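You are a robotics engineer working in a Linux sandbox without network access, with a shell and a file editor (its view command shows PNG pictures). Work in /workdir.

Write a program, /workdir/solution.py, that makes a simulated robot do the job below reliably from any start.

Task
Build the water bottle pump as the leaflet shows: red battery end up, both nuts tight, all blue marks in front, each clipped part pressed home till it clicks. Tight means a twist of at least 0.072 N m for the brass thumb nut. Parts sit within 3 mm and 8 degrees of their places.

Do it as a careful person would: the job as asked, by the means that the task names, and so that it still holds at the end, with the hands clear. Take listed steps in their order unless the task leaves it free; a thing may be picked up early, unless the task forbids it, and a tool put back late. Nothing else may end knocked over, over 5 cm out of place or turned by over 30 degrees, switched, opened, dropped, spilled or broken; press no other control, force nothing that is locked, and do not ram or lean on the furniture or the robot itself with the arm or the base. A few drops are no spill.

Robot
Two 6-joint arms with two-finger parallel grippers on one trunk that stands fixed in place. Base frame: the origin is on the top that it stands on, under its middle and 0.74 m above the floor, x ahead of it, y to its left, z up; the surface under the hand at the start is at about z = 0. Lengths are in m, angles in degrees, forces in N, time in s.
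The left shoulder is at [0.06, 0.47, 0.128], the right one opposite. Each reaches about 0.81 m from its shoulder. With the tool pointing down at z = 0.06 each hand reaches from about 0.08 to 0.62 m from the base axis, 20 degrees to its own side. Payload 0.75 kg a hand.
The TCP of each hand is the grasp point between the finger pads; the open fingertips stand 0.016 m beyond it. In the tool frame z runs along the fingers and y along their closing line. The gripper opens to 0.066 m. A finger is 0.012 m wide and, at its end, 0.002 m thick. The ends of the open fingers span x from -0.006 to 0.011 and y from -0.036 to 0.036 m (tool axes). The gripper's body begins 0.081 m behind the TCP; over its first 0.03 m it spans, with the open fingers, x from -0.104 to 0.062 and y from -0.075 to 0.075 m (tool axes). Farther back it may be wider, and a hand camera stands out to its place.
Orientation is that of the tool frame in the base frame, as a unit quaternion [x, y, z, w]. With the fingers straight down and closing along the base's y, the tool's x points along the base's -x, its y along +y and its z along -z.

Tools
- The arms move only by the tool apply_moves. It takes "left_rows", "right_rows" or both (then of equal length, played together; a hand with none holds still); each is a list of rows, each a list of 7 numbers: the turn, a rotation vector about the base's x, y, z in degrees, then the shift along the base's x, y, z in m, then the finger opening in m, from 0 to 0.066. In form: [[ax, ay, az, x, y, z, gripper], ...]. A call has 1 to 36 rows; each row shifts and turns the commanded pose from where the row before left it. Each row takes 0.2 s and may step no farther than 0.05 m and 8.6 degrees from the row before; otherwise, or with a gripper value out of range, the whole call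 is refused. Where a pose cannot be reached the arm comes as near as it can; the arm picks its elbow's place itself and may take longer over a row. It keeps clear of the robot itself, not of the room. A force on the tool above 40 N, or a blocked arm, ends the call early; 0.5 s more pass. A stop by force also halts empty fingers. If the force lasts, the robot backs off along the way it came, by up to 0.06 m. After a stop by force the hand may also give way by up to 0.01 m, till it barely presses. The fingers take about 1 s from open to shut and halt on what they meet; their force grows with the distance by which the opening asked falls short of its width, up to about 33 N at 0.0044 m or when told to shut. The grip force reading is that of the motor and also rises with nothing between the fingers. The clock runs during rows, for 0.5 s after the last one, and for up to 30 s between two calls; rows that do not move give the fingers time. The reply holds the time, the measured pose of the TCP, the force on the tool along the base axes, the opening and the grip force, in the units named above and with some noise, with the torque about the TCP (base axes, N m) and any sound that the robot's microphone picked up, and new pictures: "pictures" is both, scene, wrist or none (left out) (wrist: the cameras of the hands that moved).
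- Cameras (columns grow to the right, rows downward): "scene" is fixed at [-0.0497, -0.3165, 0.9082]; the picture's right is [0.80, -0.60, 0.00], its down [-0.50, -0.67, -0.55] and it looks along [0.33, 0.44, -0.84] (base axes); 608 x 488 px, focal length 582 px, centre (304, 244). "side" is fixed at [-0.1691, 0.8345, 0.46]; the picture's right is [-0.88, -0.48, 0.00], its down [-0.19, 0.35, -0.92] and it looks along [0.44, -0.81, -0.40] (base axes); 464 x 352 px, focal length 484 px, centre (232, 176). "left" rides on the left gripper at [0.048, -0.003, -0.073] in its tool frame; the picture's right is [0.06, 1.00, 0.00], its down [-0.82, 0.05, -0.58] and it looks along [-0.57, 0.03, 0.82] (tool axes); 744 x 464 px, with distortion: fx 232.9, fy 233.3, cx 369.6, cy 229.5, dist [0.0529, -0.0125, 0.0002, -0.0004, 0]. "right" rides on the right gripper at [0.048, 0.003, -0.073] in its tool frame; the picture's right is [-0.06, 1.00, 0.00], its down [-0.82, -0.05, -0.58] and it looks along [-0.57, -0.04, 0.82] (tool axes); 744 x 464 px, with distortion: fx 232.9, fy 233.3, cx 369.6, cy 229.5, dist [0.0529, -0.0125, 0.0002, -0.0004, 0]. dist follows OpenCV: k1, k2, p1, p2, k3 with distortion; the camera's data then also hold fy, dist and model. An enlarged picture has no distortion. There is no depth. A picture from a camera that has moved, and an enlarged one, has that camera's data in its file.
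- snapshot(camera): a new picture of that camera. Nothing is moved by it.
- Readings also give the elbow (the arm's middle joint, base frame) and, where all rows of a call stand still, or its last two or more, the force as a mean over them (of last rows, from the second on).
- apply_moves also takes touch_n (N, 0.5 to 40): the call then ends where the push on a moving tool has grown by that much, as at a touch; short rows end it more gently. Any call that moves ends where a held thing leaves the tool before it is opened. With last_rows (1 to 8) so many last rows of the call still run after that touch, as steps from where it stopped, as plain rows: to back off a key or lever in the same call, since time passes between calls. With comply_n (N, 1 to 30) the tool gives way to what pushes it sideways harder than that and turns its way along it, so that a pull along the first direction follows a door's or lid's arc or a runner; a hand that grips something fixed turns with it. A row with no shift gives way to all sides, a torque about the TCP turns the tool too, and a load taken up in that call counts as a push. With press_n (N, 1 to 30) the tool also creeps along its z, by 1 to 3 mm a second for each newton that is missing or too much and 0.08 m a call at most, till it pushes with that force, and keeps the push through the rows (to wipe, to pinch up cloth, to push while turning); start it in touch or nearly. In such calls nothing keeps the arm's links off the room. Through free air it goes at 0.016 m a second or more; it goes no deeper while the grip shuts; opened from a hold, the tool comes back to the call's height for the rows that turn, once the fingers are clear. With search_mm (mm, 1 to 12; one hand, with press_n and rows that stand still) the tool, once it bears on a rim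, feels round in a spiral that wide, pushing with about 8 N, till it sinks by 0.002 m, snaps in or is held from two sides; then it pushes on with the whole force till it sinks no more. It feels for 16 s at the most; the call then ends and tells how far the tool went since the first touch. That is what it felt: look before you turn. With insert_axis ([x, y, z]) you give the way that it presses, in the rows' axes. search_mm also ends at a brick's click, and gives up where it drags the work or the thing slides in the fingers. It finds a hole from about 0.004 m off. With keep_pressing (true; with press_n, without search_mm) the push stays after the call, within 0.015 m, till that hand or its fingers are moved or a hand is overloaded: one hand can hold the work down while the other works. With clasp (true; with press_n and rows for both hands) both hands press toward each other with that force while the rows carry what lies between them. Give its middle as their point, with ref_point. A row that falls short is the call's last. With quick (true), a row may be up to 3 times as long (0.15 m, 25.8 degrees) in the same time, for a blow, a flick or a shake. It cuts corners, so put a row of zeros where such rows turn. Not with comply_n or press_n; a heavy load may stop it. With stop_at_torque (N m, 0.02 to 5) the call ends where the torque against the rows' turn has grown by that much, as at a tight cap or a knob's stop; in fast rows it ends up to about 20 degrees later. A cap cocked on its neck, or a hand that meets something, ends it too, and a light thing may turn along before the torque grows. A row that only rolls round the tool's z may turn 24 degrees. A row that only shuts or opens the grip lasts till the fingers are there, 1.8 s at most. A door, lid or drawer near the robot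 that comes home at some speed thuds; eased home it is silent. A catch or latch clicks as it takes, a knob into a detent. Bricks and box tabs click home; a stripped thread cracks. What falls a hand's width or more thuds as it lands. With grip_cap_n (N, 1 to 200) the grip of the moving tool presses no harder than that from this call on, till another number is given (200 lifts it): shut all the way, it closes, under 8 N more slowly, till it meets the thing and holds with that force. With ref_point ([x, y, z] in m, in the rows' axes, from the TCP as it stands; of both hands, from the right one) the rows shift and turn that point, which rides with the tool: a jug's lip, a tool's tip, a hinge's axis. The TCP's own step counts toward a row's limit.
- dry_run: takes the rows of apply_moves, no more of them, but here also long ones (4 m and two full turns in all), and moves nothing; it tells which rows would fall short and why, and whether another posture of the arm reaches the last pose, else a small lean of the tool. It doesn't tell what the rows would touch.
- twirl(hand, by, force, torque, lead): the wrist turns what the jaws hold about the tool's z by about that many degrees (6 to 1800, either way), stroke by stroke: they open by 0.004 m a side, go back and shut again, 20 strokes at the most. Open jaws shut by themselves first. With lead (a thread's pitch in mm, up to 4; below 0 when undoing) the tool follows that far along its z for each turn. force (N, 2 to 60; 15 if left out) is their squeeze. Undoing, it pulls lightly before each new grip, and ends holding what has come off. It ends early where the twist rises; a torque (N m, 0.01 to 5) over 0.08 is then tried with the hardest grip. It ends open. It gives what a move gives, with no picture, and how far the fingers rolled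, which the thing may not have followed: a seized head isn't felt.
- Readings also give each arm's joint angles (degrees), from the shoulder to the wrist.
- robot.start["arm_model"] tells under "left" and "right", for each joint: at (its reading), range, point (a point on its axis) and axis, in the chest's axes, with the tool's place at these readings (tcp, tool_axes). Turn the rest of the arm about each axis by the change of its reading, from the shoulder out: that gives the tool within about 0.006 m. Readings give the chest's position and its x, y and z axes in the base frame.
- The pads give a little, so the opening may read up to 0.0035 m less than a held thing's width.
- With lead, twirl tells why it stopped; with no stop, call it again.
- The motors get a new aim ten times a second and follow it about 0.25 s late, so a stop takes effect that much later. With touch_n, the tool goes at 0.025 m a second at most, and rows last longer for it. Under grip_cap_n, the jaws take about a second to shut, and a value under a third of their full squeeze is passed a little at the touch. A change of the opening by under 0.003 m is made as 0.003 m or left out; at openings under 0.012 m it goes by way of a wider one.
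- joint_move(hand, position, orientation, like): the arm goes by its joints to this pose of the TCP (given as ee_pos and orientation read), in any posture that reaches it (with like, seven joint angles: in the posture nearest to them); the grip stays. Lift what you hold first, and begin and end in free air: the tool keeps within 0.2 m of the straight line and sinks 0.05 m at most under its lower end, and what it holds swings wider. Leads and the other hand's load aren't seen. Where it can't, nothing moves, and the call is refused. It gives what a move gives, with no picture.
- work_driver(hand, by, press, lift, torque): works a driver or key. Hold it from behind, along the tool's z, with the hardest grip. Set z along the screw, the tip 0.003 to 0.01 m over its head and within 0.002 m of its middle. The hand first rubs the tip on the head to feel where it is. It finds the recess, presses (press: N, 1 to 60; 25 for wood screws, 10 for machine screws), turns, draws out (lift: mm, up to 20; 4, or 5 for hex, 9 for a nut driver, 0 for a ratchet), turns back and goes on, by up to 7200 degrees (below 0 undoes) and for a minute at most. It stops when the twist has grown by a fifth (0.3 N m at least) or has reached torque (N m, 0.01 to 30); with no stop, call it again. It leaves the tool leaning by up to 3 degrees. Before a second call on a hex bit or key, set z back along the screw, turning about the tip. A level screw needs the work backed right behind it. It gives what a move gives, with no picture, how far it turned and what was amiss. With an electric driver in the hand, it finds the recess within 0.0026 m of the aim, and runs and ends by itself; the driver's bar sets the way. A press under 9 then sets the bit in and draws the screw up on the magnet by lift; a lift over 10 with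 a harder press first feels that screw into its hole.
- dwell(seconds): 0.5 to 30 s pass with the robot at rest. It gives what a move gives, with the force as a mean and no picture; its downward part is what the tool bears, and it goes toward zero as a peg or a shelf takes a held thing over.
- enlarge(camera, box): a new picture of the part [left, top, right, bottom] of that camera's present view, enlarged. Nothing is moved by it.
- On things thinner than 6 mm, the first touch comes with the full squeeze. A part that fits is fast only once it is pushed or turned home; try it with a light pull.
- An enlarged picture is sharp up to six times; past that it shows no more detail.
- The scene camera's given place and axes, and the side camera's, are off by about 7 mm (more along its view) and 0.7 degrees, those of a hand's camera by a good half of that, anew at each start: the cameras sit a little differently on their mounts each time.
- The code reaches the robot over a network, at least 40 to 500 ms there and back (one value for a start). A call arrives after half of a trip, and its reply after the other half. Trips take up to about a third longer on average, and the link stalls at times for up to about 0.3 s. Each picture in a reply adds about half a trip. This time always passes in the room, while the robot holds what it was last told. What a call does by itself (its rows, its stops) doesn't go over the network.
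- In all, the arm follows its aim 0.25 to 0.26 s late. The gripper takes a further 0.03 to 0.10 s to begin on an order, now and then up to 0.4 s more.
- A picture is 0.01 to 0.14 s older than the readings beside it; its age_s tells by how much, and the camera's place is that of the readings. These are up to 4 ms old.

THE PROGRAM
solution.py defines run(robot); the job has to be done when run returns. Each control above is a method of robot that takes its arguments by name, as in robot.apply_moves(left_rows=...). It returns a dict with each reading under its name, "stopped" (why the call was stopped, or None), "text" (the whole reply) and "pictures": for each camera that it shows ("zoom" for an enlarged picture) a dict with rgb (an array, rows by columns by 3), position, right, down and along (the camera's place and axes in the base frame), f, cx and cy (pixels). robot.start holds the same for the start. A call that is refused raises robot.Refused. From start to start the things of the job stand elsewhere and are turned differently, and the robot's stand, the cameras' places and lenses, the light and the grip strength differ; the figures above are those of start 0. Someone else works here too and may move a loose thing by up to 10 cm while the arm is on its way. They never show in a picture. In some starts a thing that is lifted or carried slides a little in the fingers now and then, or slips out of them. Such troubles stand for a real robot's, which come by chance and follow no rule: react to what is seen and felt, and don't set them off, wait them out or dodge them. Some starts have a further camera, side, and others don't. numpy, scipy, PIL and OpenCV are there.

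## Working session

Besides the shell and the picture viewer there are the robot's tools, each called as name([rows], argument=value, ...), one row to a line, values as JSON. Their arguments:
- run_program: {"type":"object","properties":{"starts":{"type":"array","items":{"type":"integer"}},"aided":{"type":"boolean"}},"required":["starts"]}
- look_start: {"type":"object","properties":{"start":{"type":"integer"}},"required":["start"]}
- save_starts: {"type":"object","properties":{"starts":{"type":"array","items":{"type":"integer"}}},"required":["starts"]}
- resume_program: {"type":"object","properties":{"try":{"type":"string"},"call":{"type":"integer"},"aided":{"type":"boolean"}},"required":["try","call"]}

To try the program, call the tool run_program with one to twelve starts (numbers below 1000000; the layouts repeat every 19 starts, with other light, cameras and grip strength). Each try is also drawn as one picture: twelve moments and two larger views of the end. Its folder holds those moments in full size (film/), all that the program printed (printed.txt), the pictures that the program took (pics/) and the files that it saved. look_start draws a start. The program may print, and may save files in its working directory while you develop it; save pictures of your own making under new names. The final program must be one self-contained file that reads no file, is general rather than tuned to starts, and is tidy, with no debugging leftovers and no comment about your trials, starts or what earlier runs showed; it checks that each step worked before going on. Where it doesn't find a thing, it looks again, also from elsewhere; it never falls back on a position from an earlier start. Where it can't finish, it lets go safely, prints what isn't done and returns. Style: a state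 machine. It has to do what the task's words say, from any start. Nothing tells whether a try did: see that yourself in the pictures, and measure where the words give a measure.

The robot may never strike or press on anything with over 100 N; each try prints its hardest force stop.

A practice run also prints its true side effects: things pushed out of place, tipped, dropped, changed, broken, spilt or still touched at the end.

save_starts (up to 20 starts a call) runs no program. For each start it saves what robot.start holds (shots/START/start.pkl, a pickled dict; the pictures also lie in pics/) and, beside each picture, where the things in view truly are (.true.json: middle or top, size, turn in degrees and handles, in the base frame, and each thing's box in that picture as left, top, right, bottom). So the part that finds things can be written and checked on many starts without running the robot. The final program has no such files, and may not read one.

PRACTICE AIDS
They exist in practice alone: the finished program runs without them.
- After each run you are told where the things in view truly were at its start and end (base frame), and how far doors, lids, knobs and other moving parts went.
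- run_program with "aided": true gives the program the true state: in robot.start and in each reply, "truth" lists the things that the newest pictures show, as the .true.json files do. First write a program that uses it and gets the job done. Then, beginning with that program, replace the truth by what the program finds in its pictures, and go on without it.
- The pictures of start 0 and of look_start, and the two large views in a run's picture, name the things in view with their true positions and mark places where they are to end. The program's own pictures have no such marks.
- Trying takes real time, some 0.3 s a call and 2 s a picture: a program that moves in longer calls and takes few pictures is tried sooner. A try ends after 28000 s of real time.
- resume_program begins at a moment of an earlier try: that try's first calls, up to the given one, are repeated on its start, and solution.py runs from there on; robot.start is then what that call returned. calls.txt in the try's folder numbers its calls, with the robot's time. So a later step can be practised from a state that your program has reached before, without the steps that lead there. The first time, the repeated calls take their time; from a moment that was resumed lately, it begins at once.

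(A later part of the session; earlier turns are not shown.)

```bash
cd /workdir && cat src/f_cell.py src/g_find.py
```

```text
# ---------------------------------------------------------------------------
# The work cell: what is in the way, and how the hands get about and look
# ---------------------------------------------------------------------------

KEEP_OUT = [lofted((-9, -900, 900, -900, 900), (-300, -900, 900, -900, 900)),
            lofted((0, -155, 115, -310, 310), (-99, -155, 115, -310, 310)),
            lofted((-9, 168, 400, -340, 160), (270, 316, 400, -340, 160)),
            lofted((-9, 122, 400, 187, 600), (80, 122, 400, 187, 600)),
            lofted((-9, -170, 400, 362, 600), (48, -170, 400, 362, 600))]
UNSEEN = lofted((-9, -400, 400, -600, 600), (150, -400, 400, -600, 600))
TRUNK = [lofted((0, -60, 60, -60, 60), (900, -160, 60, -160, 160)),
         *(lofted((0, -100, 135, y - 85, y + 85), (100, -100, 120, y - 70, y + 70)) for y in (-470, 470))]
FOREARM_RADIUS = 0.05
GAZE = unit(np.array([0, -0.5, 1]))


def attitudes(*tilts):
    """Tool poses that lean from straight down by each tilt, every way and with every roll."""
    return np.array([turn(EZ, way) @ turn(EX, tilt) @ turn(EZ, roll - way) @ pose(DOWN)
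                     for tilt in tilts for way in range(0, 360 if tilt else 1, 30) for roll in range(0, 360, 20)])


STEEP, SHALLOW = attitudes(0, 15, 30, 45), attitudes(40, 55, 70)


class Obstacles:
    CELL = 0.016

    def __init__(self, points, zones):
        cells, self.cell_of = np.unique(np.round(points / self.CELL), axis=0, return_inverse=True)
        self.points, self.cells, self.zones = points, cells * self.CELL, zones

    def gap_to(self, thing, points, T, enough):
        """How far a thing at the pose T, with its own points, is from the obstacles; `enough` at the most."""
        R, p = T[:3, :3], T[:3, 3]
        gap = min(enough, self.zones.distance(apply(T, points)).min())
        if gap > -3 * MM:
            near = thing.distance((self.cells - p) @ R) < gap + 0.87 * self.CELL
            if near.any():
                gap = min(gap, thing.distance((self.points[near[self.cell_of.ravel()]] - p) @ R).min())
        return gap

    def hand_gap(self, T, opening, enough=0.02):
        hand = hand_hulls(round(opening / MM))
        return self.gap_to(hand, hand.points, T, enough)

    def body_gap(self, body, enough=0.02):
        return self.gap_to(body.shape, body.shape.hull[::3], body.T, enough)

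    def forearm_gap(self, arm, q):
        forearm = arm.forearm(q)
        return min(self.zones.distance(forearm).min(), norm(self.cells - forearm[:, None]).min()) - FOREARM_RADIUS

    def arm_gap(self, arm, q, enough=0.02):
        """The same for an arm at the readings q, with what it holds."""
        T = arm.calibration.tool(q)
        gap = self.hand_gap(T, max(arm.opening, arm.width), min(self.forearm_gap(arm, q), enough))
        return self.body_gap(Body(arm.part.shape, T @ arm.hold), gap) if arm.part else gap


class Cell:
    """The arms, the board with the pump's base (its pose is `frame`) and the parts."""

    def __init__(self, robot):
        self.robot = robot
        self.arms = [Arm(robot, "left"), Arm(robot, "right")]
        self.parts = [Part(KINDS[name].shape, None, name, shift(0, y * MM, z * MM)) for name, y, z in STEPS]
        self.fixtures, self.frame, self.zones = [], None, None

    def lay_out(self, frame, surveyed):
        self.frame = frame
        self.fixtures = [Body(shape, frame) for shape in (BOARD, BASE, *HOLDERS)]
        self.zones = Hulls(*(apply(frame, zone) for zone in KEEP_OUT + [UNSEEN] * (not surveyed)), *TRUNK)

    @property
    def base(self):
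        return self.fixtures[1]

    def other(self, arm):
        return self.arms[arm is self.arms[0]]

    def bodies(self, without=()):
        """The fixtures and those parts whose places are known and that no hand holds."""
        held = [arm.part for arm in self.arms]
        return self.fixtures + [part for part in self.parts if part.T is not None and part not in (*held, *without)]

    def obstacles(self, without=(), arm=None):
        """What the hands have to keep off; for a given arm that includes the other one."""
        points = [apply(body.T, body.shape.hull) for body in self.bodies(without)[1:]]
        if arm:
            other = self.other(arm)
            points.append(apply(other.T, other.hand.shape.points))
            points += [ball(point, FOREARM_RADIUS) for point in other.forearm(other.q)]
            if other.part and other.part not in without:
                points.append(apply(other.T @ other.hold, other.part.shape.hull))
        return Obstacles(np.vstack(points), self.zones)

    def route(self, arm, q, obstacles):
        """Joint readings that lead clear of everything to q, by as low a way as there is, or None."""
        def leg_is_clear(a, b):
            length = np.abs(b - a) @ [0.6, 0.6, 0.45, 0.25, 0.25, 0.12]
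            for t in sorted(spaced(length, 0.02), key=lambda t: abs(t - 0.5)):
                here = a + t * (b - a)
                needed = min(0.018, *(gap - 1.5 * MM + 0.03 * np.abs(here - end).max() for end, gap in ends))
                if obstacles.arm_gap(arm, here, needed) < needed:
                    return False
            return True

        def raised(end):
            T, above = arm.calibration.tool(end), [(0.0, end)]
            inward = unit((arm.chain.shoulder - T[:3, 3]) * [1, 1, 0])
            for height, pull in itertools.product((0.03, 0.06, 0.1, 0.15, 0.22), (0, 0.6, -0.4)):
                over, room = arm.joints(shift(*(height * (EZ + pull * inward))) @ T)
                if room > 2 * DEG:
                    above.append((height * (1 + abs(pull)), over))
            waist_out = np.eye(6)[0] * np.sign(arm.chain.shoulder[1]) * 12 * DEG
            above += [(cost + 0.12, over + waist_out) for cost, over in above[:5:4]]
            return above

        ends = [(end, obstacles.arm_gap(arm, end)) for end in (arm.q, q)]
        pairs = sorted(itertools.product(raised(arm.q), raised(q)), key=lambda pair: pair[0][0] + pair[1][0])
        checked, ends_only, by_home = {}, [], [self.home(arm)]
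        for between, ((_, a), (_, b)) in itertools.product((ends_only, by_home), pairs):
            for leg in ((arm.q, a), (b, q), *itertools.pairwise([a, *between, b])):
                key = tuple(map(id, leg))
                if key not in checked:
                    checked[key] = leg_is_clear(*leg)
                if not checked[key]:
                    break
            else:
                return [a, *between, b, q]
        return None

    def travel(self, arm, goals, must=True):
        """Take the arm to the first of some joint readings that it can get to; tell whether it got to one."""
        obstacles = self.obstacles(arm=arm)
        for q in itertools.islice(goals, 6):
            path = self.route(arm, q, obstacles)
            if path:
                arm.follow(path)
                return True
        if must:
            raise Trouble(f"the {arm.name} arm has no clear way")
        return False

    def home(self, arm):
        return arm.joints(pose(DOWN, (0.29, arm.chain.shoulder[1], 0.25)))[0]

    def park(self, arm):
        if not arm.part and np.abs(arm.q - self.home(arm)).max() > 8 * DEG:
            self.travel(arm, [self.home(arm)])

    def viewpoints(self, arm, target, distance, leans):
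        """Tool poses and joint readings at which the hand's camera sees the target past the fingers."""
        poses = leans.copy()
        poses[:, :3, 3] = target - leans[:, :3, :3] @ apply(arm.calibration.mount, distance * GAZE)
        q, room = arm.joints(poses)
        return poses[room > 4 * DEG], q[room > 4 * DEG]

    def calibrate(self, arm, count=12):
        """Learn the arm's errors from views of the base, each chosen to tell as much as possible."""
        calibration, known = arm.calibration, self.frame @ shift(z=0.045)
        target, tried, misses = apply(self.frame, 0.06 * EZ), [], 0
        floor, greys = apply(self.frame, level_grid((-0.14, 0.1), (-0.16, 0.16), 0.01)), []
        obstacles = self.obstacles(arm=arm)
        for attempt in range(2 * count):
            unsure = len(calibration.sightings) < 3
            choices = np.vstack([self.viewpoints(arm, target, distance, STEEP[(attempt + k) % 5::5])[1]
                                 for k, distance in enumerate((0.32, 0.36) if unsure else (0.23, 0.28, 0.35))])
            merits = [np.linalg.slogdet(calibration.doubt(q, known[:3, 3]))[1] - 0.8 * np.abs(q - arm.q).max()
                      - sum(5 * (np.abs(q - old).max() < 0.5) for old in tried) for q in choices]
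            self.travel(arm, (q for q in choices[np.argsort(merits)[::-1]] if obstacles.arm_gap(arm, q) > 0.015))
            tried.append(arm.q)
            doubt = calibration.doubt(arm.q, known[:3, 3]) + spread_of(0.7 + 0.5 * misses, 2 + 6 * misses)
            reach, seen = 1.8 * np.sqrt(np.trace(doubt[3:, 3:])), known
            for reach in [reach, 0.012] if reach > 0.015 else [reach]:
                frame = seen @ inv(known) @ self.frame
                view = arm.view(ball(apply(frame, 0.06 * EZ), 0.068 + reach))
                fit = fit_bodies([view], [Body(body.shape, frame) for body in self.fixtures], seen, doubt, reach,
                                 tries=8 if reach > 0.01 else 2, guesses=40 if reach > 0.01 else 4)
                seen, doubt = fit.T, spread_of(2, 8)
            trace("calibrate", arm.name, reach / MM, fit.score, twist_between(known, fit.T) / UNITS)
            misses = min(misses + 1, 4) if fit.score < 0.5 else 0
            if not misses:
                calibration.add(arm.q, inv(view.T) @ fit.T, known, fit.spread)
                greys.extend(view.colours(floor[view.shows(floor)]))
                if len(calibration.sightings) >= count and norm(fit.T[:3, 3] - known[:3, 3]) < 2 * MM:
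                    arm.grey = np.median(greys, axis=0)
                    return
        raise Trouble(f"the {arm.name} arm could not be calibrated")


# ---------------------------------------------------------------------------
# Finding loose parts
# ---------------------------------------------------------------------------

# The cues in the order of search, each with the size of its spots.
CUES = {"green": 0.04, "red": 0.015, "sky": 0.03, "brass": 0.014, "cream": 0.024, "dark": 0.056, None: 0.024}
WORK_AREA = Hulls(lofted((-9, -330, 185, -480, 375), (25, -330, 185, -480, 375)))
CLUTTER = [Hulls(zone).points for zone in KEEP_OUT[2:]]
STANDS = [points[points[:, 2] < 0.12] for points in (Hulls(zone).points for zone in TRUNK)]


def floor_height(frame, point):
    """The height of the board or, beside it, of the table."""
    return frame[2, 3] - BOARD_TOP * (BOARD.distance(apply(inv(frame), [point]) * [1, 1, 0])[0] > 1 * MM)


def floor_scale(view, frame):
    """Pixels per metre on the board in the middle of a view."""
    return view.f * view.ray(complex(*view.clear.shape[::-1]) / 2)[2] / (frame[2, 3] - view.eye[2])


def silhouette(view, bodies, margin):
    """A mask of the bodies, wider by so many pixels."""
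    mask = np.zeros_like(view.clear)
    for body in bodies:
        for solid in body.shape.solids:
            corners = apply(solid.at, solid.rims[0]) if solid.rims.size else solid.box
            cv2.fillConvexPoly(mask, view.outline(apply(body.T, corners)), 1)
    return cv2.dilate(mask, np.ones((3 + 2 * int(margin),) * 2))


def unexplained(view, cue, frame, known):
    """How much each pixel of the work area shows of a paint or, without one, of edges, apart from the known bodies."""
    free, scale = np.zeros_like(view.clear), floor_scale(view, frame)
    cv2.fillConvexPoly(free, view.outline(apply(frame, WORK_AREA.points)), 1)
    for points in [apply(frame, zone) for zone in CLUTTER] + STANDS:
        cv2.fillConvexPoly(free, view.outline(points), 0)
    free *= cv2.erode(view.clear, np.ones((7, 7))) * (1 - silhouette(view, known[1:], 1.5 * MM * scale))
    if cue:
        return free * likeness(log_colour(cv2.blur(view.rgb, (3, 3))) - view.grey, cue).astype(np.float32)
    rims = apply(frame @ BOARD.solids[0].at, BOARD.solids[0].rims[0]).reshape(2, -1, 3)
    cv2.polylines(free, [view.outline(rim) for rim in rims], True, 0, 4 + int(1.5 * MM * scale))
    return cv2.dilate(free * (norm(view.levels[0]) > 0.6), np.ones((1 + int(1.2 * MM * scale),) * 2))


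def clues(marks, size):
    """Strengths and pixels of the spots, about so many pixels wide, where the marks are densest."""
    density, found = cv2.GaussianBlur(marks[::2, ::2], (0, 0), 0.19 * size), []
    while len(found) < 5 and density.max() > 0.2:
        row, column = np.unravel_index(density.argmax(), density.shape)
        found.append((density.max(), 2 * complex(column, row)))
        cv2.circle(density, (int(column), int(row)), int(0.6 * size), 0, -1)
    return found


def explained_share(view, marks, pixel, body):
    """How much of the patch of marks at a pixel a body accounts for."""
    scale = view.scale(body.middle)
    labels = cv2.connectedComponents(np.uint8(cv2.GaussianBlur(marks, (0, 0), 4 * MM * scale) > 0.17))[1]
    patch = marks * (labels == labels[int(pixel.imag), int(pixel.real)])
    return (patch * silhouette(view, [body], 2 * MM * scale)).sum() / (patch.sum() + 1)


def placings(kind, frame, view, ray):
    """Scores and poses of ways in which the kind could lie with its telling paint on the ray."""
    shape = kind.shape
    anchors = [shape.points[shape.paints == kind.cue].mean(0)] if kind.cue else [
        part.mean(0) for part in np.array_split(shape.points, int(1 + shape.radius / 0.02))]
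    reach = 4 * MM + (0.45 if kind.cue in (None, "dark") else 0.25) * shape.radius
    for tilt in kind.tilts:
        yaws = 1 if kind.round and tilt % 180 == 0 else int(np.clip(shape.radius / 0.0012, 12, 36))
        for yaw in np.arange(yaws) * 360 / yaws:
            edges = None
            for anchor in anchors:
                T = turn(EZ, yaw) @ turn(EY, tilt) @ shift(*-anchor)
                height, place = -apply(T, shape.hull)[:, 2].min(), frame[:3, 3]
                for _ in range(2):
                    place = view.eye + ray * (floor_height(frame, place) + height - view.eye[2]) / ray[2]
                T = shift(*place) @ T
                if edges is None:
                    edges, origin = visible_edges(view, [Body(shape, T)], most=80, border=300), T[:3, 3]
                if edges.shape[1] > 8:
                    for score, move in best_shifts(view, edges[0] + T[:3, 3] - origin, edges[1], reach):
                        yield score * edges.shape[1] ** 0.2, shift(*(move - ray * move[2] / ray[2])) @ T


def fit_part(views, shape, T, spread, reach, others, **options):
    """Fit a part about its middle; the score tells how well both its edges and its paints match."""
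    middle = shift(*shape.middle)
    fit = fit_bodies(views, [Body(shape, T)], T @ middle, spread, reach, others, **options)
    fit.T = fit.T @ inv(middle)
    fit.score *= paint_match(views, Body(shape, fit.T), others) ** 0.7
    return fit


def ranged(views, shape, T, ray):
    """T moved along a ray to where the views agree with it best."""
    steps, scores = np.arange(-0.022, 0.012, 0.001), 0
    for view in views:
        points, tangents = visible_edges(view, [Body(shape, T)], most=110, border=300)
        if len(points):
            edges = view.blurred(0.5 * MM * view.scale(T[:3, 3]))
            scores += response(edges, *view.trace(points + steps[:, None, None] * ray, tangents)).mean(1)
    return shift(*steps[np.argmax(scores - 2 * np.abs(steps))] * ray) @ T


def merit(fit):
    """A fit's worth beside fits of other shapes or poses: the more edges it explains, the better."""
    return fit.score * (fit.count / fit.views) ** 0.25


def recognise(views, kind, frame, known, ray):
    """The best fit of the kind to what the first view shows along the ray; the other views have to agree."""
    shape, view = kind.shape, views[0]
    starts = sorted(placings(kind, frame, view, ray), key=lambda start: -start[0])[:16]
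    starts.sort(key=lambda start: -start[0] * (0.2 + paint_match([view], Body(shape, start[1]))))
    best = Fit(None, 0.0, 0, None)
    for _, T in starts[:6]:
        middle = apply(T, shape.middle)
        seconds = [other for other in views[1:] if other.shows(ball(middle, 0.4 * shape.radius)).all()][:2]
        near = [body for body in known[1:] if any(in_line(body, other.eye, middle, shape.radius) for other in (view, *seconds))]
        fit = fit_part([view], shape, T, spread_of(7, [6, 6, 4]), 0.15 * shape.radius, near, tries=2, guesses=12)
        if seconds and fit.score > 0.6 * best.score + 0.1:
            T = ranged(seconds, shape, fit.T, unit(middle - view.eye))
            fit = fit_part([view, *seconds], shape, T, spread_of(10, 6), 0, near)
        best = max(best, fit, key=merit)
    return best


def settled(views, shape, fit, others):
    """The fit again, but level, if the part as good as lies or stands level."""
    up = fit.T[2, :3]
    level = unit(up * (np.abs(up) > 0.12))
    if shape is SPOUT or angle(up, level) < 1e-3:
        return fit
    T = shift(*apply(fit.T, shape.middle)) @ pose(fit.T[:3, :3] @ swing(level, up)) @ shift(*-shape.middle)
    again = fit_part(views, shape, T, spread_of([0.02, 0.02, 2], 1), 0, others)
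    return again if again.score > 0.93 * fit.score else fit


def in_line(body, eye, target, radius):
    """Whether a body may hide some of a ball round the target."""
    ray = unit(target - eye)
    along = np.clip((body.middle - eye) @ ray, 0, norm(target - eye))
    return norm(body.middle - eye - along * ray) < body.shape.radius + radius


TILES = [(x, y, 0) for y, way in ((0.26, 1), (0, -1), (-0.26, 1)) for x in (-0.19, -0.04, 0.11)[::way]]
SLANTS = [EZ, *(rot(EZ * way * DEG) @ unit(np.array([-0.5, 0, 1])) for way in (0, 120, 240))]


class Scout(Cell):
    """A cell that can find its parts."""

    def nearest_arm(self, target):
        return min(self.arms, key=lambda arm: norm(target - arm.chain.shoulder))

    def look(self, arm, target, radius, distance, cost, leans=STEEP):
        """A view of a ball round the target; `cost` rates the camera's attitudes and its directions from the target."""
        self.park(self.other(arm))
        obstacles = self.obstacles(arm=arm)
        for farther in (0, 0.04, 0.1):
            poses, q = self.viewpoints(arm, target, distance + farther, leans)
            costs = cost(poses[:, :3, :3], unit((poses @ arm.calibration.mount)[:, :3, 3] - target))
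            q = q[np.argsort(costs + 0.15 * np.abs(q - arm.q).max(1))[:150]]
            if self.travel(arm, (goal for goal in q if obstacles.arm_gap(arm, goal) > 0.012), must=farther == 0.1):
                return arm.view(ball(target, radius))

    def overlook(self, target, slant=EZ):
        """A wide view of the table round the target."""
        return self.look(self.nearest_arm(target), target, 0.105, 0.38,
                         lambda R, ways: 2 * norm(ways - slant) - 0.7 * np.abs(R[:, 1, 1]))

    def identify(self, views):
        """Give the missing parts the poses that best explain spots in the views."""
        keep(views, "identify", [(p.name, p.T) for p in self.parts], self.frame)
        for cue, size in CUES.items():
            tried = []
            while len(tried) < 12 and (missing := {part.name: part for part in self.missing() if part.kind.cue == cue}):
                known = self.bodies()
                marks = {view: unexplained(view, cue, self.frame, known) for view in views}
                spots = [(strength * view.centrality(pixel), view, pixel) for view in views
                         for strength, pixel in clues(marks[view], size * floor_scale(view, self.frame))
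                         if not any(view is old and abs(pixel - old_pixel) < 25 for old, old_pixel in tried)]
                if not spots:
                    break
                _, view, pixel = max(spots, key=lambda spot: spot[0])
                tried.append((view, pixel))
                ordered, rated = sorted(views, key=lambda other: other is not view), []
                for part in missing.values():
                    fit = recognise(ordered, part.kind, self.frame, known, view.ray(pixel))
                    if fit.score > 0.2:
                        share = explained_share(view, marks[view], pixel, Body(part.shape, fit.T))
                        trace("identify", part.name, fit.score, fit.views, share, fit.T[:3, 3] / MM)
                        fit.score *= 0.6 + 0.4 * share
                        rated.append((merit(fit) * (1 + share), fit, part))
                if rated:
                    _, fit, part = max(rated, key=lambda rating: rating[0])
                    if fit.score > 0.32:
                        trace("identified", part.name)
                        part.T, part.mark_seen = fit.T, False

    def missing(self):
        return [part for part in self.parts if part.T is None]

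    def survey(self):
        self.identify([self.overlook(apply(self.frame, tile)) for tile in TILES])
        self.lay_out(self.frame, surveyed=True)

    def search(self, part, focus):
        """Look for a missing part, from the focus outward and then again from other sides."""
        tiles = sorted(apply(self.frame, TILES), key=lambda tile: norm(tile - focus))
        for slant in SLANTS:
            for target in [focus * [1, 1, 0], *tiles]:
                self.identify([self.overlook(target, slant)])
                if part.T is not None:
                    return
        raise Trouble(f"the {part.name} is nowhere to be seen")

    def screens(self, arm, without):
        """What may hide things from an arm's camera."""
        return [self.other(arm).hand, *(body for body in self.bodies()[1:] if body not in without)]

    def close_ups(self, arm, body, target, radius, steep=True):
        """Two views, from well apart, of a ball round the target, with as little as may be hiding the body."""
        leans, slope = (STEEP, 0.83) if steep else (SHALLOW, 0.45)
        screens = [other for other in self.screens(arm, [body]) if norm(other.middle - body.middle) < other.shape.radius + 0.1]
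        points = apply(body.T, body.shape.hull[::len(body.shape.hull) // 9])
        views = []

        def cost(R, ways):
            eyes, spots = np.repeat(target + 0.25 * ways, len(points), axis=0), np.tile(points, (len(ways), 1))
            hidden = np.zeros(len(spots), bool)
            for screen in screens:
                hidden |= screen.hides(spots, eyes)
            return (3 * hidden.reshape(len(ways), -1).mean(1) + 1.5 * np.abs(ways[:, 2] - slope)
                    + sum(2.5 * np.maximum(np.abs(ways @ unit(view.eye - target)) - 0.55, 0) for view in views))

        for _ in range(2):
            views.append(self.look(arm, target, radius, 0.11 + 1.6 * radius, cost, leans))
        return views

    def inspect(self, part):
        """Measure a loose part's pose closely; it is missing again if it is not where it was thought to be."""
        middle, others = part.middle, self.bodies([part])
        arm = self.nearest_arm(middle)
        views = self.close_ups(arm, part, middle, part.shape.radius + 0.012)
        fits = [fit_part(views, part.shape, part.T, spread_of(10, 4), 6 * MM, others[1:], guesses=12),
                *(recognise(views[::way], part.kind, self.frame, others, unit(middle - views[::way][0].eye)) for way in (1, -1))]
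        fit = settled(views, part.shape, max(fits, key=lambda fit: merit(fit) * fit.views), others[1:])
        trace("inspect", part.name, fit.score, np.array([f.score for f in fits]), (apply(fit.T, part.shape.middle) - middle) / MM, fit.T[2, :3])
        keep(views, "inspect", part.name, fit.T)
        part.T = fit.T if fit.score > 0.4 and fit.views == 2 else None
        if part.T is None:
            self.search(part, middle)
            raise Trouble(f"the {part.name} was not where it was expected")
        if part.name == "shell":
            self.find_mark(arm, part, views)

    def find_mark(self, arm, part, views):
        """The shell looks the same four ways round but for its blue mark, which may be underneath."""
        part.mark_seen = False
        for side in (part.T, part.T @ turn(EZ, 180)):
            outward = -side[:3, 0]
            if outward[2] < -0.5:
                continue
            face = part.middle + SHELL.high[0] * outward
            view = max(views, key=lambda view: unit(view.eye - face) @ outward)
            if unit(view.eye - face) @ outward < 0.3:
                view = self.look(arm, face, 0.07, 0.25, lambda R, ways: 2 * norm(ways - unit(outward + EZ)))
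            for T in (side, side @ SHELL_TURNS[1]):
                blue = likeness(view.colours(apply(T, SHELL_MARK)), "blue").mean()
                trace("mark", blue, unit(view.eye - face) @ outward)
                keep([view], "mark", part.name, T)
                if blue > 0.3:
                    part.T, part.mark_seen = T, True
                    return
```

```bash
cd /workdir && cat src/h_plan.py src/i_handle.py
```

```text
# ---------------------------------------------------------------------------
# Planning: which hand takes a part how, and where it has to be put down on the way
# ---------------------------------------------------------------------------

STANDOFF, HEADROOM = 0.032, 0.014
SPINS = np.array([turn(EZ, spin) for spin in range(0, 360, 15)])
SHELL_TURNS = [shift(*SHELL.middle) @ flip @ shift(*-SHELL.middle) for flip in (np.eye(4), *(turn(axis, 180) for axis in np.eye(3)))]
MEETINGS = np.vstack([shift(*spot) @ STEEP[k::2] @ pose(DOWN) for k, spot in enumerate([(0.27, 0.03, 0.26), (0.3, 0.12, 0.29)])])
HERE, SEAT = 0, 1


def tilts(tools):
    return np.arccos(np.clip(-tools[..., 2, 2], -1, 1)) / (45 * DEG)


def posture_costs(arm, tools):
    """What speaks against tool poses: their tilt, and a lack of room for the joints."""
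    lowest = (tools[..., 2, :3] @ np.vstack(PALM).T).min(-1) + tools[..., 2, 3]
    room = np.zeros_like(lowest)
    possible = (lowest > 4 * MM) & (tilts(tools) < 1.6)
    if possible.any():
        room[possible] = arm.joints(tools[possible])[1]
    return np.where(room > 3 * DEG, 0.3 * tilts(tools) ** 2 + np.exp(-np.abs(room) / (9 * DEG)), np.inf)


@dataclass
class Touch:
    """A hand on a part whose pose is T, and how wide the hand opens there."""
    arm: Arm
    grasp: Grasp
    T: np.ndarray
    at_seat: bool
    opening: float = 0.0

    @property
    def tool(self):
        return self.T @ self.grasp.T


class Planner:
    """The cheapest chain of grasps from where a part is to its seat; room is only checked along promising chains."""

    REGRASP = 0.9

    def __init__(self, cell, part, seat):
        self.cell, self.part, self.obstacles = cell, part, cell.obstacles([part])
        self.holder = next((arm for arm in cell.arms if arm.part is part), None)
        self.stations = np.array([self.holder.load.T if self.holder else part.T, seat, *(self.rests() if part.kind.rests else MEETINGS)])
        self.spins = SPINS if part.kind.round else SPINS[:1]
        self.pairs = list(itertools.product(cell.arms, part.kind.grasps))
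        if self.holder:
            self.pairs.insert(0, (self.holder, Grasp(inv(self.holder.hold), self.holder.width + MM, 0, self.holder.final)))
        self.costs = np.stack([self.rough_costs(arm, grasp) for arm, grasp in self.pairs], axis=1)
        self.checked, self.clashes = {}, np.zeros((1, len(self.pairs)))
        if not part.kind.rests:
            self.clashes = np.array([[0 if giver is not taker and taken.final and not given.final else np.inf
                                      for taker, taken in self.pairs] for giver, given in self.pairs])
        if self.holder:
            self.costs[HERE] = np.inf
            self.costs[HERE, 0, 0], self.checked[HERE, 0, 0] = 0, None

    def rests(self):
        """Poses in which the part could be put down at a few free spots."""
        frame, shape, spots = self.cell.frame, self.part.shape, []
        grid = apply(frame, level_grid((-0.21, 0.08), (-0.24, 0.25), 0.015))
        gaps = norm((grid[:, None] - self.obstacles.cells)[..., :2]).min(1)
        stretch = np.max([norm((grid - arm.chain.shoulder)[:, :2]) for arm in self.cell.arms], axis=0)
        for spot in grid[np.argsort(0.4 * stretch - np.minimum(gaps, shape.radius + 0.04) + 0.3 * np.abs(grid[:, 0] - 0.25))]:
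            heights = {floor_height(frame, point) for point in ball(spot, 0.5 * shape.radius + 0.008)}
            if len(heights) == 1 and all(norm(spot - other) > 0.06 for other in spots):
                spots.append(np.r_[spot[:2], heights.pop()])
            if len(spots) == 7:
                break
        for tilt in self.part.kind.rests:
            for yaw in range(0, 1 if self.part.kind.round and tilt == 0 else 360, 20):
                T = turn(EZ, yaw) @ turn(EY, tilt) @ shift(*-shape.middle)
                T = shift(z=-apply(T, shape.hull)[:, 2].min()) @ T
                yield from (shift(*spot) @ T for spot in spots)

    def rough_costs(self, arm, grasp):
        """The costs of a grasp for each station and spin, before the room round the hand is checked."""
        tools = self.stations[:, None] @ self.spins @ grasp.T
        costs = posture_costs(arm, tools) + grasp.cost
        costs[SEAT] += tilts(tools[SEAT]) ** 2 if grasp.final else np.inf
        return costs

    def extra_cost(self, touch):
        """What the lack of room round a touch adds to its cost; this also chooses its opening."""
        arm, tool, obstacles = touch.arm, touch.tool, self.obstacles
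        back, up = (0.02, HEADROOM + self.part.kind.entry * MM) if touch.at_seat else (STANDOFF, STANDOFF)
        way = np.array([shift(z=2 * MM) @ tool, *(T for t in (0.5, 1) for T in (tool @ shift(z=-t * back), shift(z=t * up) @ tool))])
        q, room = arm.joints(way)
        if room.min() < 2 * DEG or obstacles.forearm_gap(arm, q[0]) < 0:
            return np.inf
        best = np.inf
        for margin in np.array([3] if touch.at_seat else [7, 4.5, 2.5]) * MM:
            opening = float(np.clip(touch.grasp.width + 2 * margin, 0.013, WIDE_OPEN))
            margin = (opening - touch.grasp.width) / 2
            if 2 * np.exp(-margin / (2 * MM)) < best and obstacles.hand_gap(tool, opening, MM) > 0:
                gaps = np.array([obstacles.hand_gap(T, opening, 0.012) for T in way])
                cost = 2 * np.exp(-min(margin, gaps[0] + MM, *gaps[1:]) / (2 * MM)) + 0.2 * np.exp(-gaps / (5 * MM)).sum()
                if gaps.min() > 0.7 * MM and cost < best:
                    best, touch.opening = cost, opening
        return max(0, best - (0.5 if touch.at_seat else 0.15))

    def check(self, station, pair, spin):
        touch = self.checked[station, pair, spin] = Touch(*self.pairs[pair], self.stations[station] @ self.spins[spin], station == SEAT)
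        if station > SEAT and self.obstacles.body_gap(Body(self.part.shape, shift(z=0.004) @ touch.T), 0.004) < 0.0035:
            self.costs[station] = np.inf
        else:
            self.costs[station, pair, spin] += self.extra_cost(touch)

    def cheapest(self):
        """The stations and pairs along the cheapest chain."""
        edges = self.costs.min(2)
        to_go, steps = edges[SEAT], []
        for _ in range(3):
            onward = (edges + to_go)[:, None] + self.clashes
            via = edges + onward.min(2) + self.REGRASP
            via[HERE], via[SEAT] = np.inf, edges[SEAT]
            to_go = via.min(0)
            steps.insert(0, (via.argmin(0), np.broadcast_to(onward.argmin(2), via.shape)))
        pair = (edges[HERE] + to_go).argmin()
        if not np.isfinite(edges[HERE, pair] + to_go[pair]):
            raise Trouble(f"there is no way to bring the {self.part.name} to its seat")
        chain = [(HERE, pair)]
        for stations, pairs in steps:
            station = stations[pair]
            if station == SEAT:
                break
            chain += [(station, pair), (station, pairs[station, pair])]
            pair = pairs[station, pair]
        return chain + [(SEAT, pair)]

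    def plan(self):
        """The touches along the way: taking hold and letting go in turn."""
        while True:
            keys = [(station, pair, self.costs[station, pair].argmin()) for station, pair in self.cheapest()]
            unchecked = [key for key in keys if key not in self.checked]
            if not unchecked:
                trace("plan", self.part.name, len(self.checked), sum(self.costs[key] for key in keys), *[describe(self.checked[key]) for key in keys])
                return [self.checked[key] for key in keys]
            for key in unchecked:
                self.check(*key)


# ---------------------------------------------------------------------------
# Handling: taking parts up and putting them down
# ---------------------------------------------------------------------------

class Handler(Scout):
    def clear_distance(self, arm, tool, way, least):
        """How far the tool has to go from a pose along a way to be well clear of things, as far as the arm reaches."""
        obstacles, best = self.obstacles([arm.part], arm), (-np.inf, 0.0)
        for distance in (least / 2, *(least + np.arange(0, 0.1, 0.008))):
            q, room = arm.joints(shift(*distance * way) @ tool)
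            if room < 0:
                break
            best = max(best, (obstacles.arm_gap(arm, q, 0.008) - 0.03 * distance - (distance < least), distance))
        return best[1]

    def close_in(self, arm, tool, way, least, stop):
        """Travel to where the hand is clear before a pose, and go on along the way till `stop` is left."""
        self.park(self.other(arm))
        distance = self.clear_distance(arm, tool, -way, least)
        self.travel(arm, [arm.joints(shift(*-distance * way) @ tool)[0]])
        stops = np.linspace(max(distance - 0.008, stop), stop, 1 + max(0, int((distance - stop + 0.006) / 0.018)))
        arm.approach(tool, way, stops / MM)

    def back_off(self, arm, way, least):
        arm.slide(self.clear_distance(arm, arm.T, way, least) * way, free=False)

    def take(self, part, touch):
        """Grip a part, after a last look whether it is still there, and lift it or have the other hand let go."""
        arm, giver, grasp, part.T = touch.arm, self.other(touch.arm), touch.grasp, touch.T
        arm.opening, way = touch.opening, touch.tool[:3, 2]
        self.close_in(arm, touch.tool, way, STANDOFF, 0.024)
        view = arm.view(ball(part.middle, part.shape.radius + 6 * MM))
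        fit = fit_part([view], part.shape, part.T, spread_of(0.3, 0.4), 2 * MM, self.screens(arm, [part]))
        trace("last look", part.name, fit.score, twist_between(part.T, fit.T) / UNITS)
        keep([view], "last", part.name, fit.T)
        if fit.score < 0.3:
            raise Trouble(f"the {part.name} has been moved")
        part.T = fit.T
        goal = part.T @ grasp.T
        arm.approach(goal, way, [15, 9, 4, 0])
        for _ in range(3):
            if (apply(goal, FINGERTIP) - apply(arm.T, FINGERTIP)) @ way > 0.8 * MM:
                arm.approach(goal, way, [-0.4])
        arm.grip(0)
        trace("gripped", arm.width / MM, grasp.width / MM, arm.reply[arm.name + "_grip_force"])
        if arm.width < 0.5 * MM or abs(arm.width - grasp.width + MM) > 3.2 * MM:
            self.let_go(arm, touch.opening)
            raise Trouble(f"the fingers missed the {part.name}")
        # The closing fingers centre the part and square it up; the rest of the hand's offset stays.
        offset = twist_between(shift(*FINGERTIP), inv(arm.T) @ goal @ shift(*FINGERTIP)) * [0, 1, 0, 1, 0, 1]
        arm.part, arm.final = part, grasp.final
        arm.hold = nudged(shift(*FINGERTIP), offset) @ shift(*-FINGERTIP) @ inv(grasp.T)
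        if giver.part:
            self.let_go(giver, giver.width + 0.012)
        else:
            self.back_off(arm, EZ, 0.02)
        self.measure_hold(arm)

    def measure_hold(self, arm):
        """Find how the part sits in the fingers."""
        part, load = arm.part, arm.load
        view = arm.view(ball(load.middle, part.shape.radius + 5 * MM))
        load, lever = arm.load, arm.load.middle - apply(arm.T, FINGERTIP - 4 * MM * EZ)
        fit = fit_part([view], part.shape, load.T, spread_of([1, 3, 0.5], [0.6, 0.3, 0.6], arm.T[:3, :3], lever), 3 * MM, [], guesses=12)
        trace("hold", part.name, fit.score, fit.count, twist_between(arm.hold, inv(arm.T) @ fit.T) / UNITS, arm.width / MM)
        keep([view], "hold", part.name, fit.T)
        arm.hold = inv(arm.T) @ fit.T

    def let_go(self, arm, opening):
        arm.grip(opening)
        if arm.part:
            arm.part.T, arm.part = arm.load.T, None
        self.back_off(arm, -arm.T[:3, 2], 0.02)

    def sink(self, arm, point, place):
        """Lower a point of the tool toward a place till it bears on something; tell how far above the place that is."""
        step, free = 4 * MM, None
        while True:
            miss = place - apply(arm.T, point)
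            arm.slide(-step * EZ, 0.03, np.r_[0, 0, 0, miss[:2], 0], point, free=False)
            height = apply(arm.T, point)[2] - place[2]
            advance = -miss[2] - height
            free = arm.force[2] if free is None else free
            trace("  sink", step / MM, (apply(arm.T, point) - place) / MM, arm.force, arm.heard)
            if height < -2.5 * MM or arm.force[2] > free + 8 or advance < 1.2 * MM and step > 6 * MM:
                return height
            step = 6.5 * MM if advance < 1.2 * MM else np.clip(min(1.5 * advance, height), 4 * MM, 9 * MM)

    def put_down(self, touch):
        arm = touch.arm
        self.close_in(arm, touch.tool, -EZ, 0.02, 0.012)
        self.measure_hold(arm)
        goal = touch.T @ inv(arm.hold)
        arm.approach(goal, -EZ, [8, 5, 2])
        self.sink(arm, FINGERTIP, apply(goal, FINGERTIP))
        self.let_go(arm, touch.opening)

    def hand_over(self, given, taken):
        giver, part = given.arm, given.arm.part
        self.park(taken.arm)
        self.travel(giver, [giver.joints(given.tool)[0]])
        self.measure_hold(giver)
        views = self.close_ups(taken.arm, giver.load, giver.load.middle, part.shape.radius + 0.01, steep=False)
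        fit = fit_part(views, part.shape, giver.load.T, spread_of(3, 2), 4 * MM, [giver.hand], guesses=12)
        trace("meeting", fit.score, twist_between(giver.load.T, fit.T) / UNITS)
        keep(views, "meeting", part.name, fit.T)
        taken.T, giver.hold = fit.T, inv(giver.T) @ fit.T
        self.take(part, taken)
```

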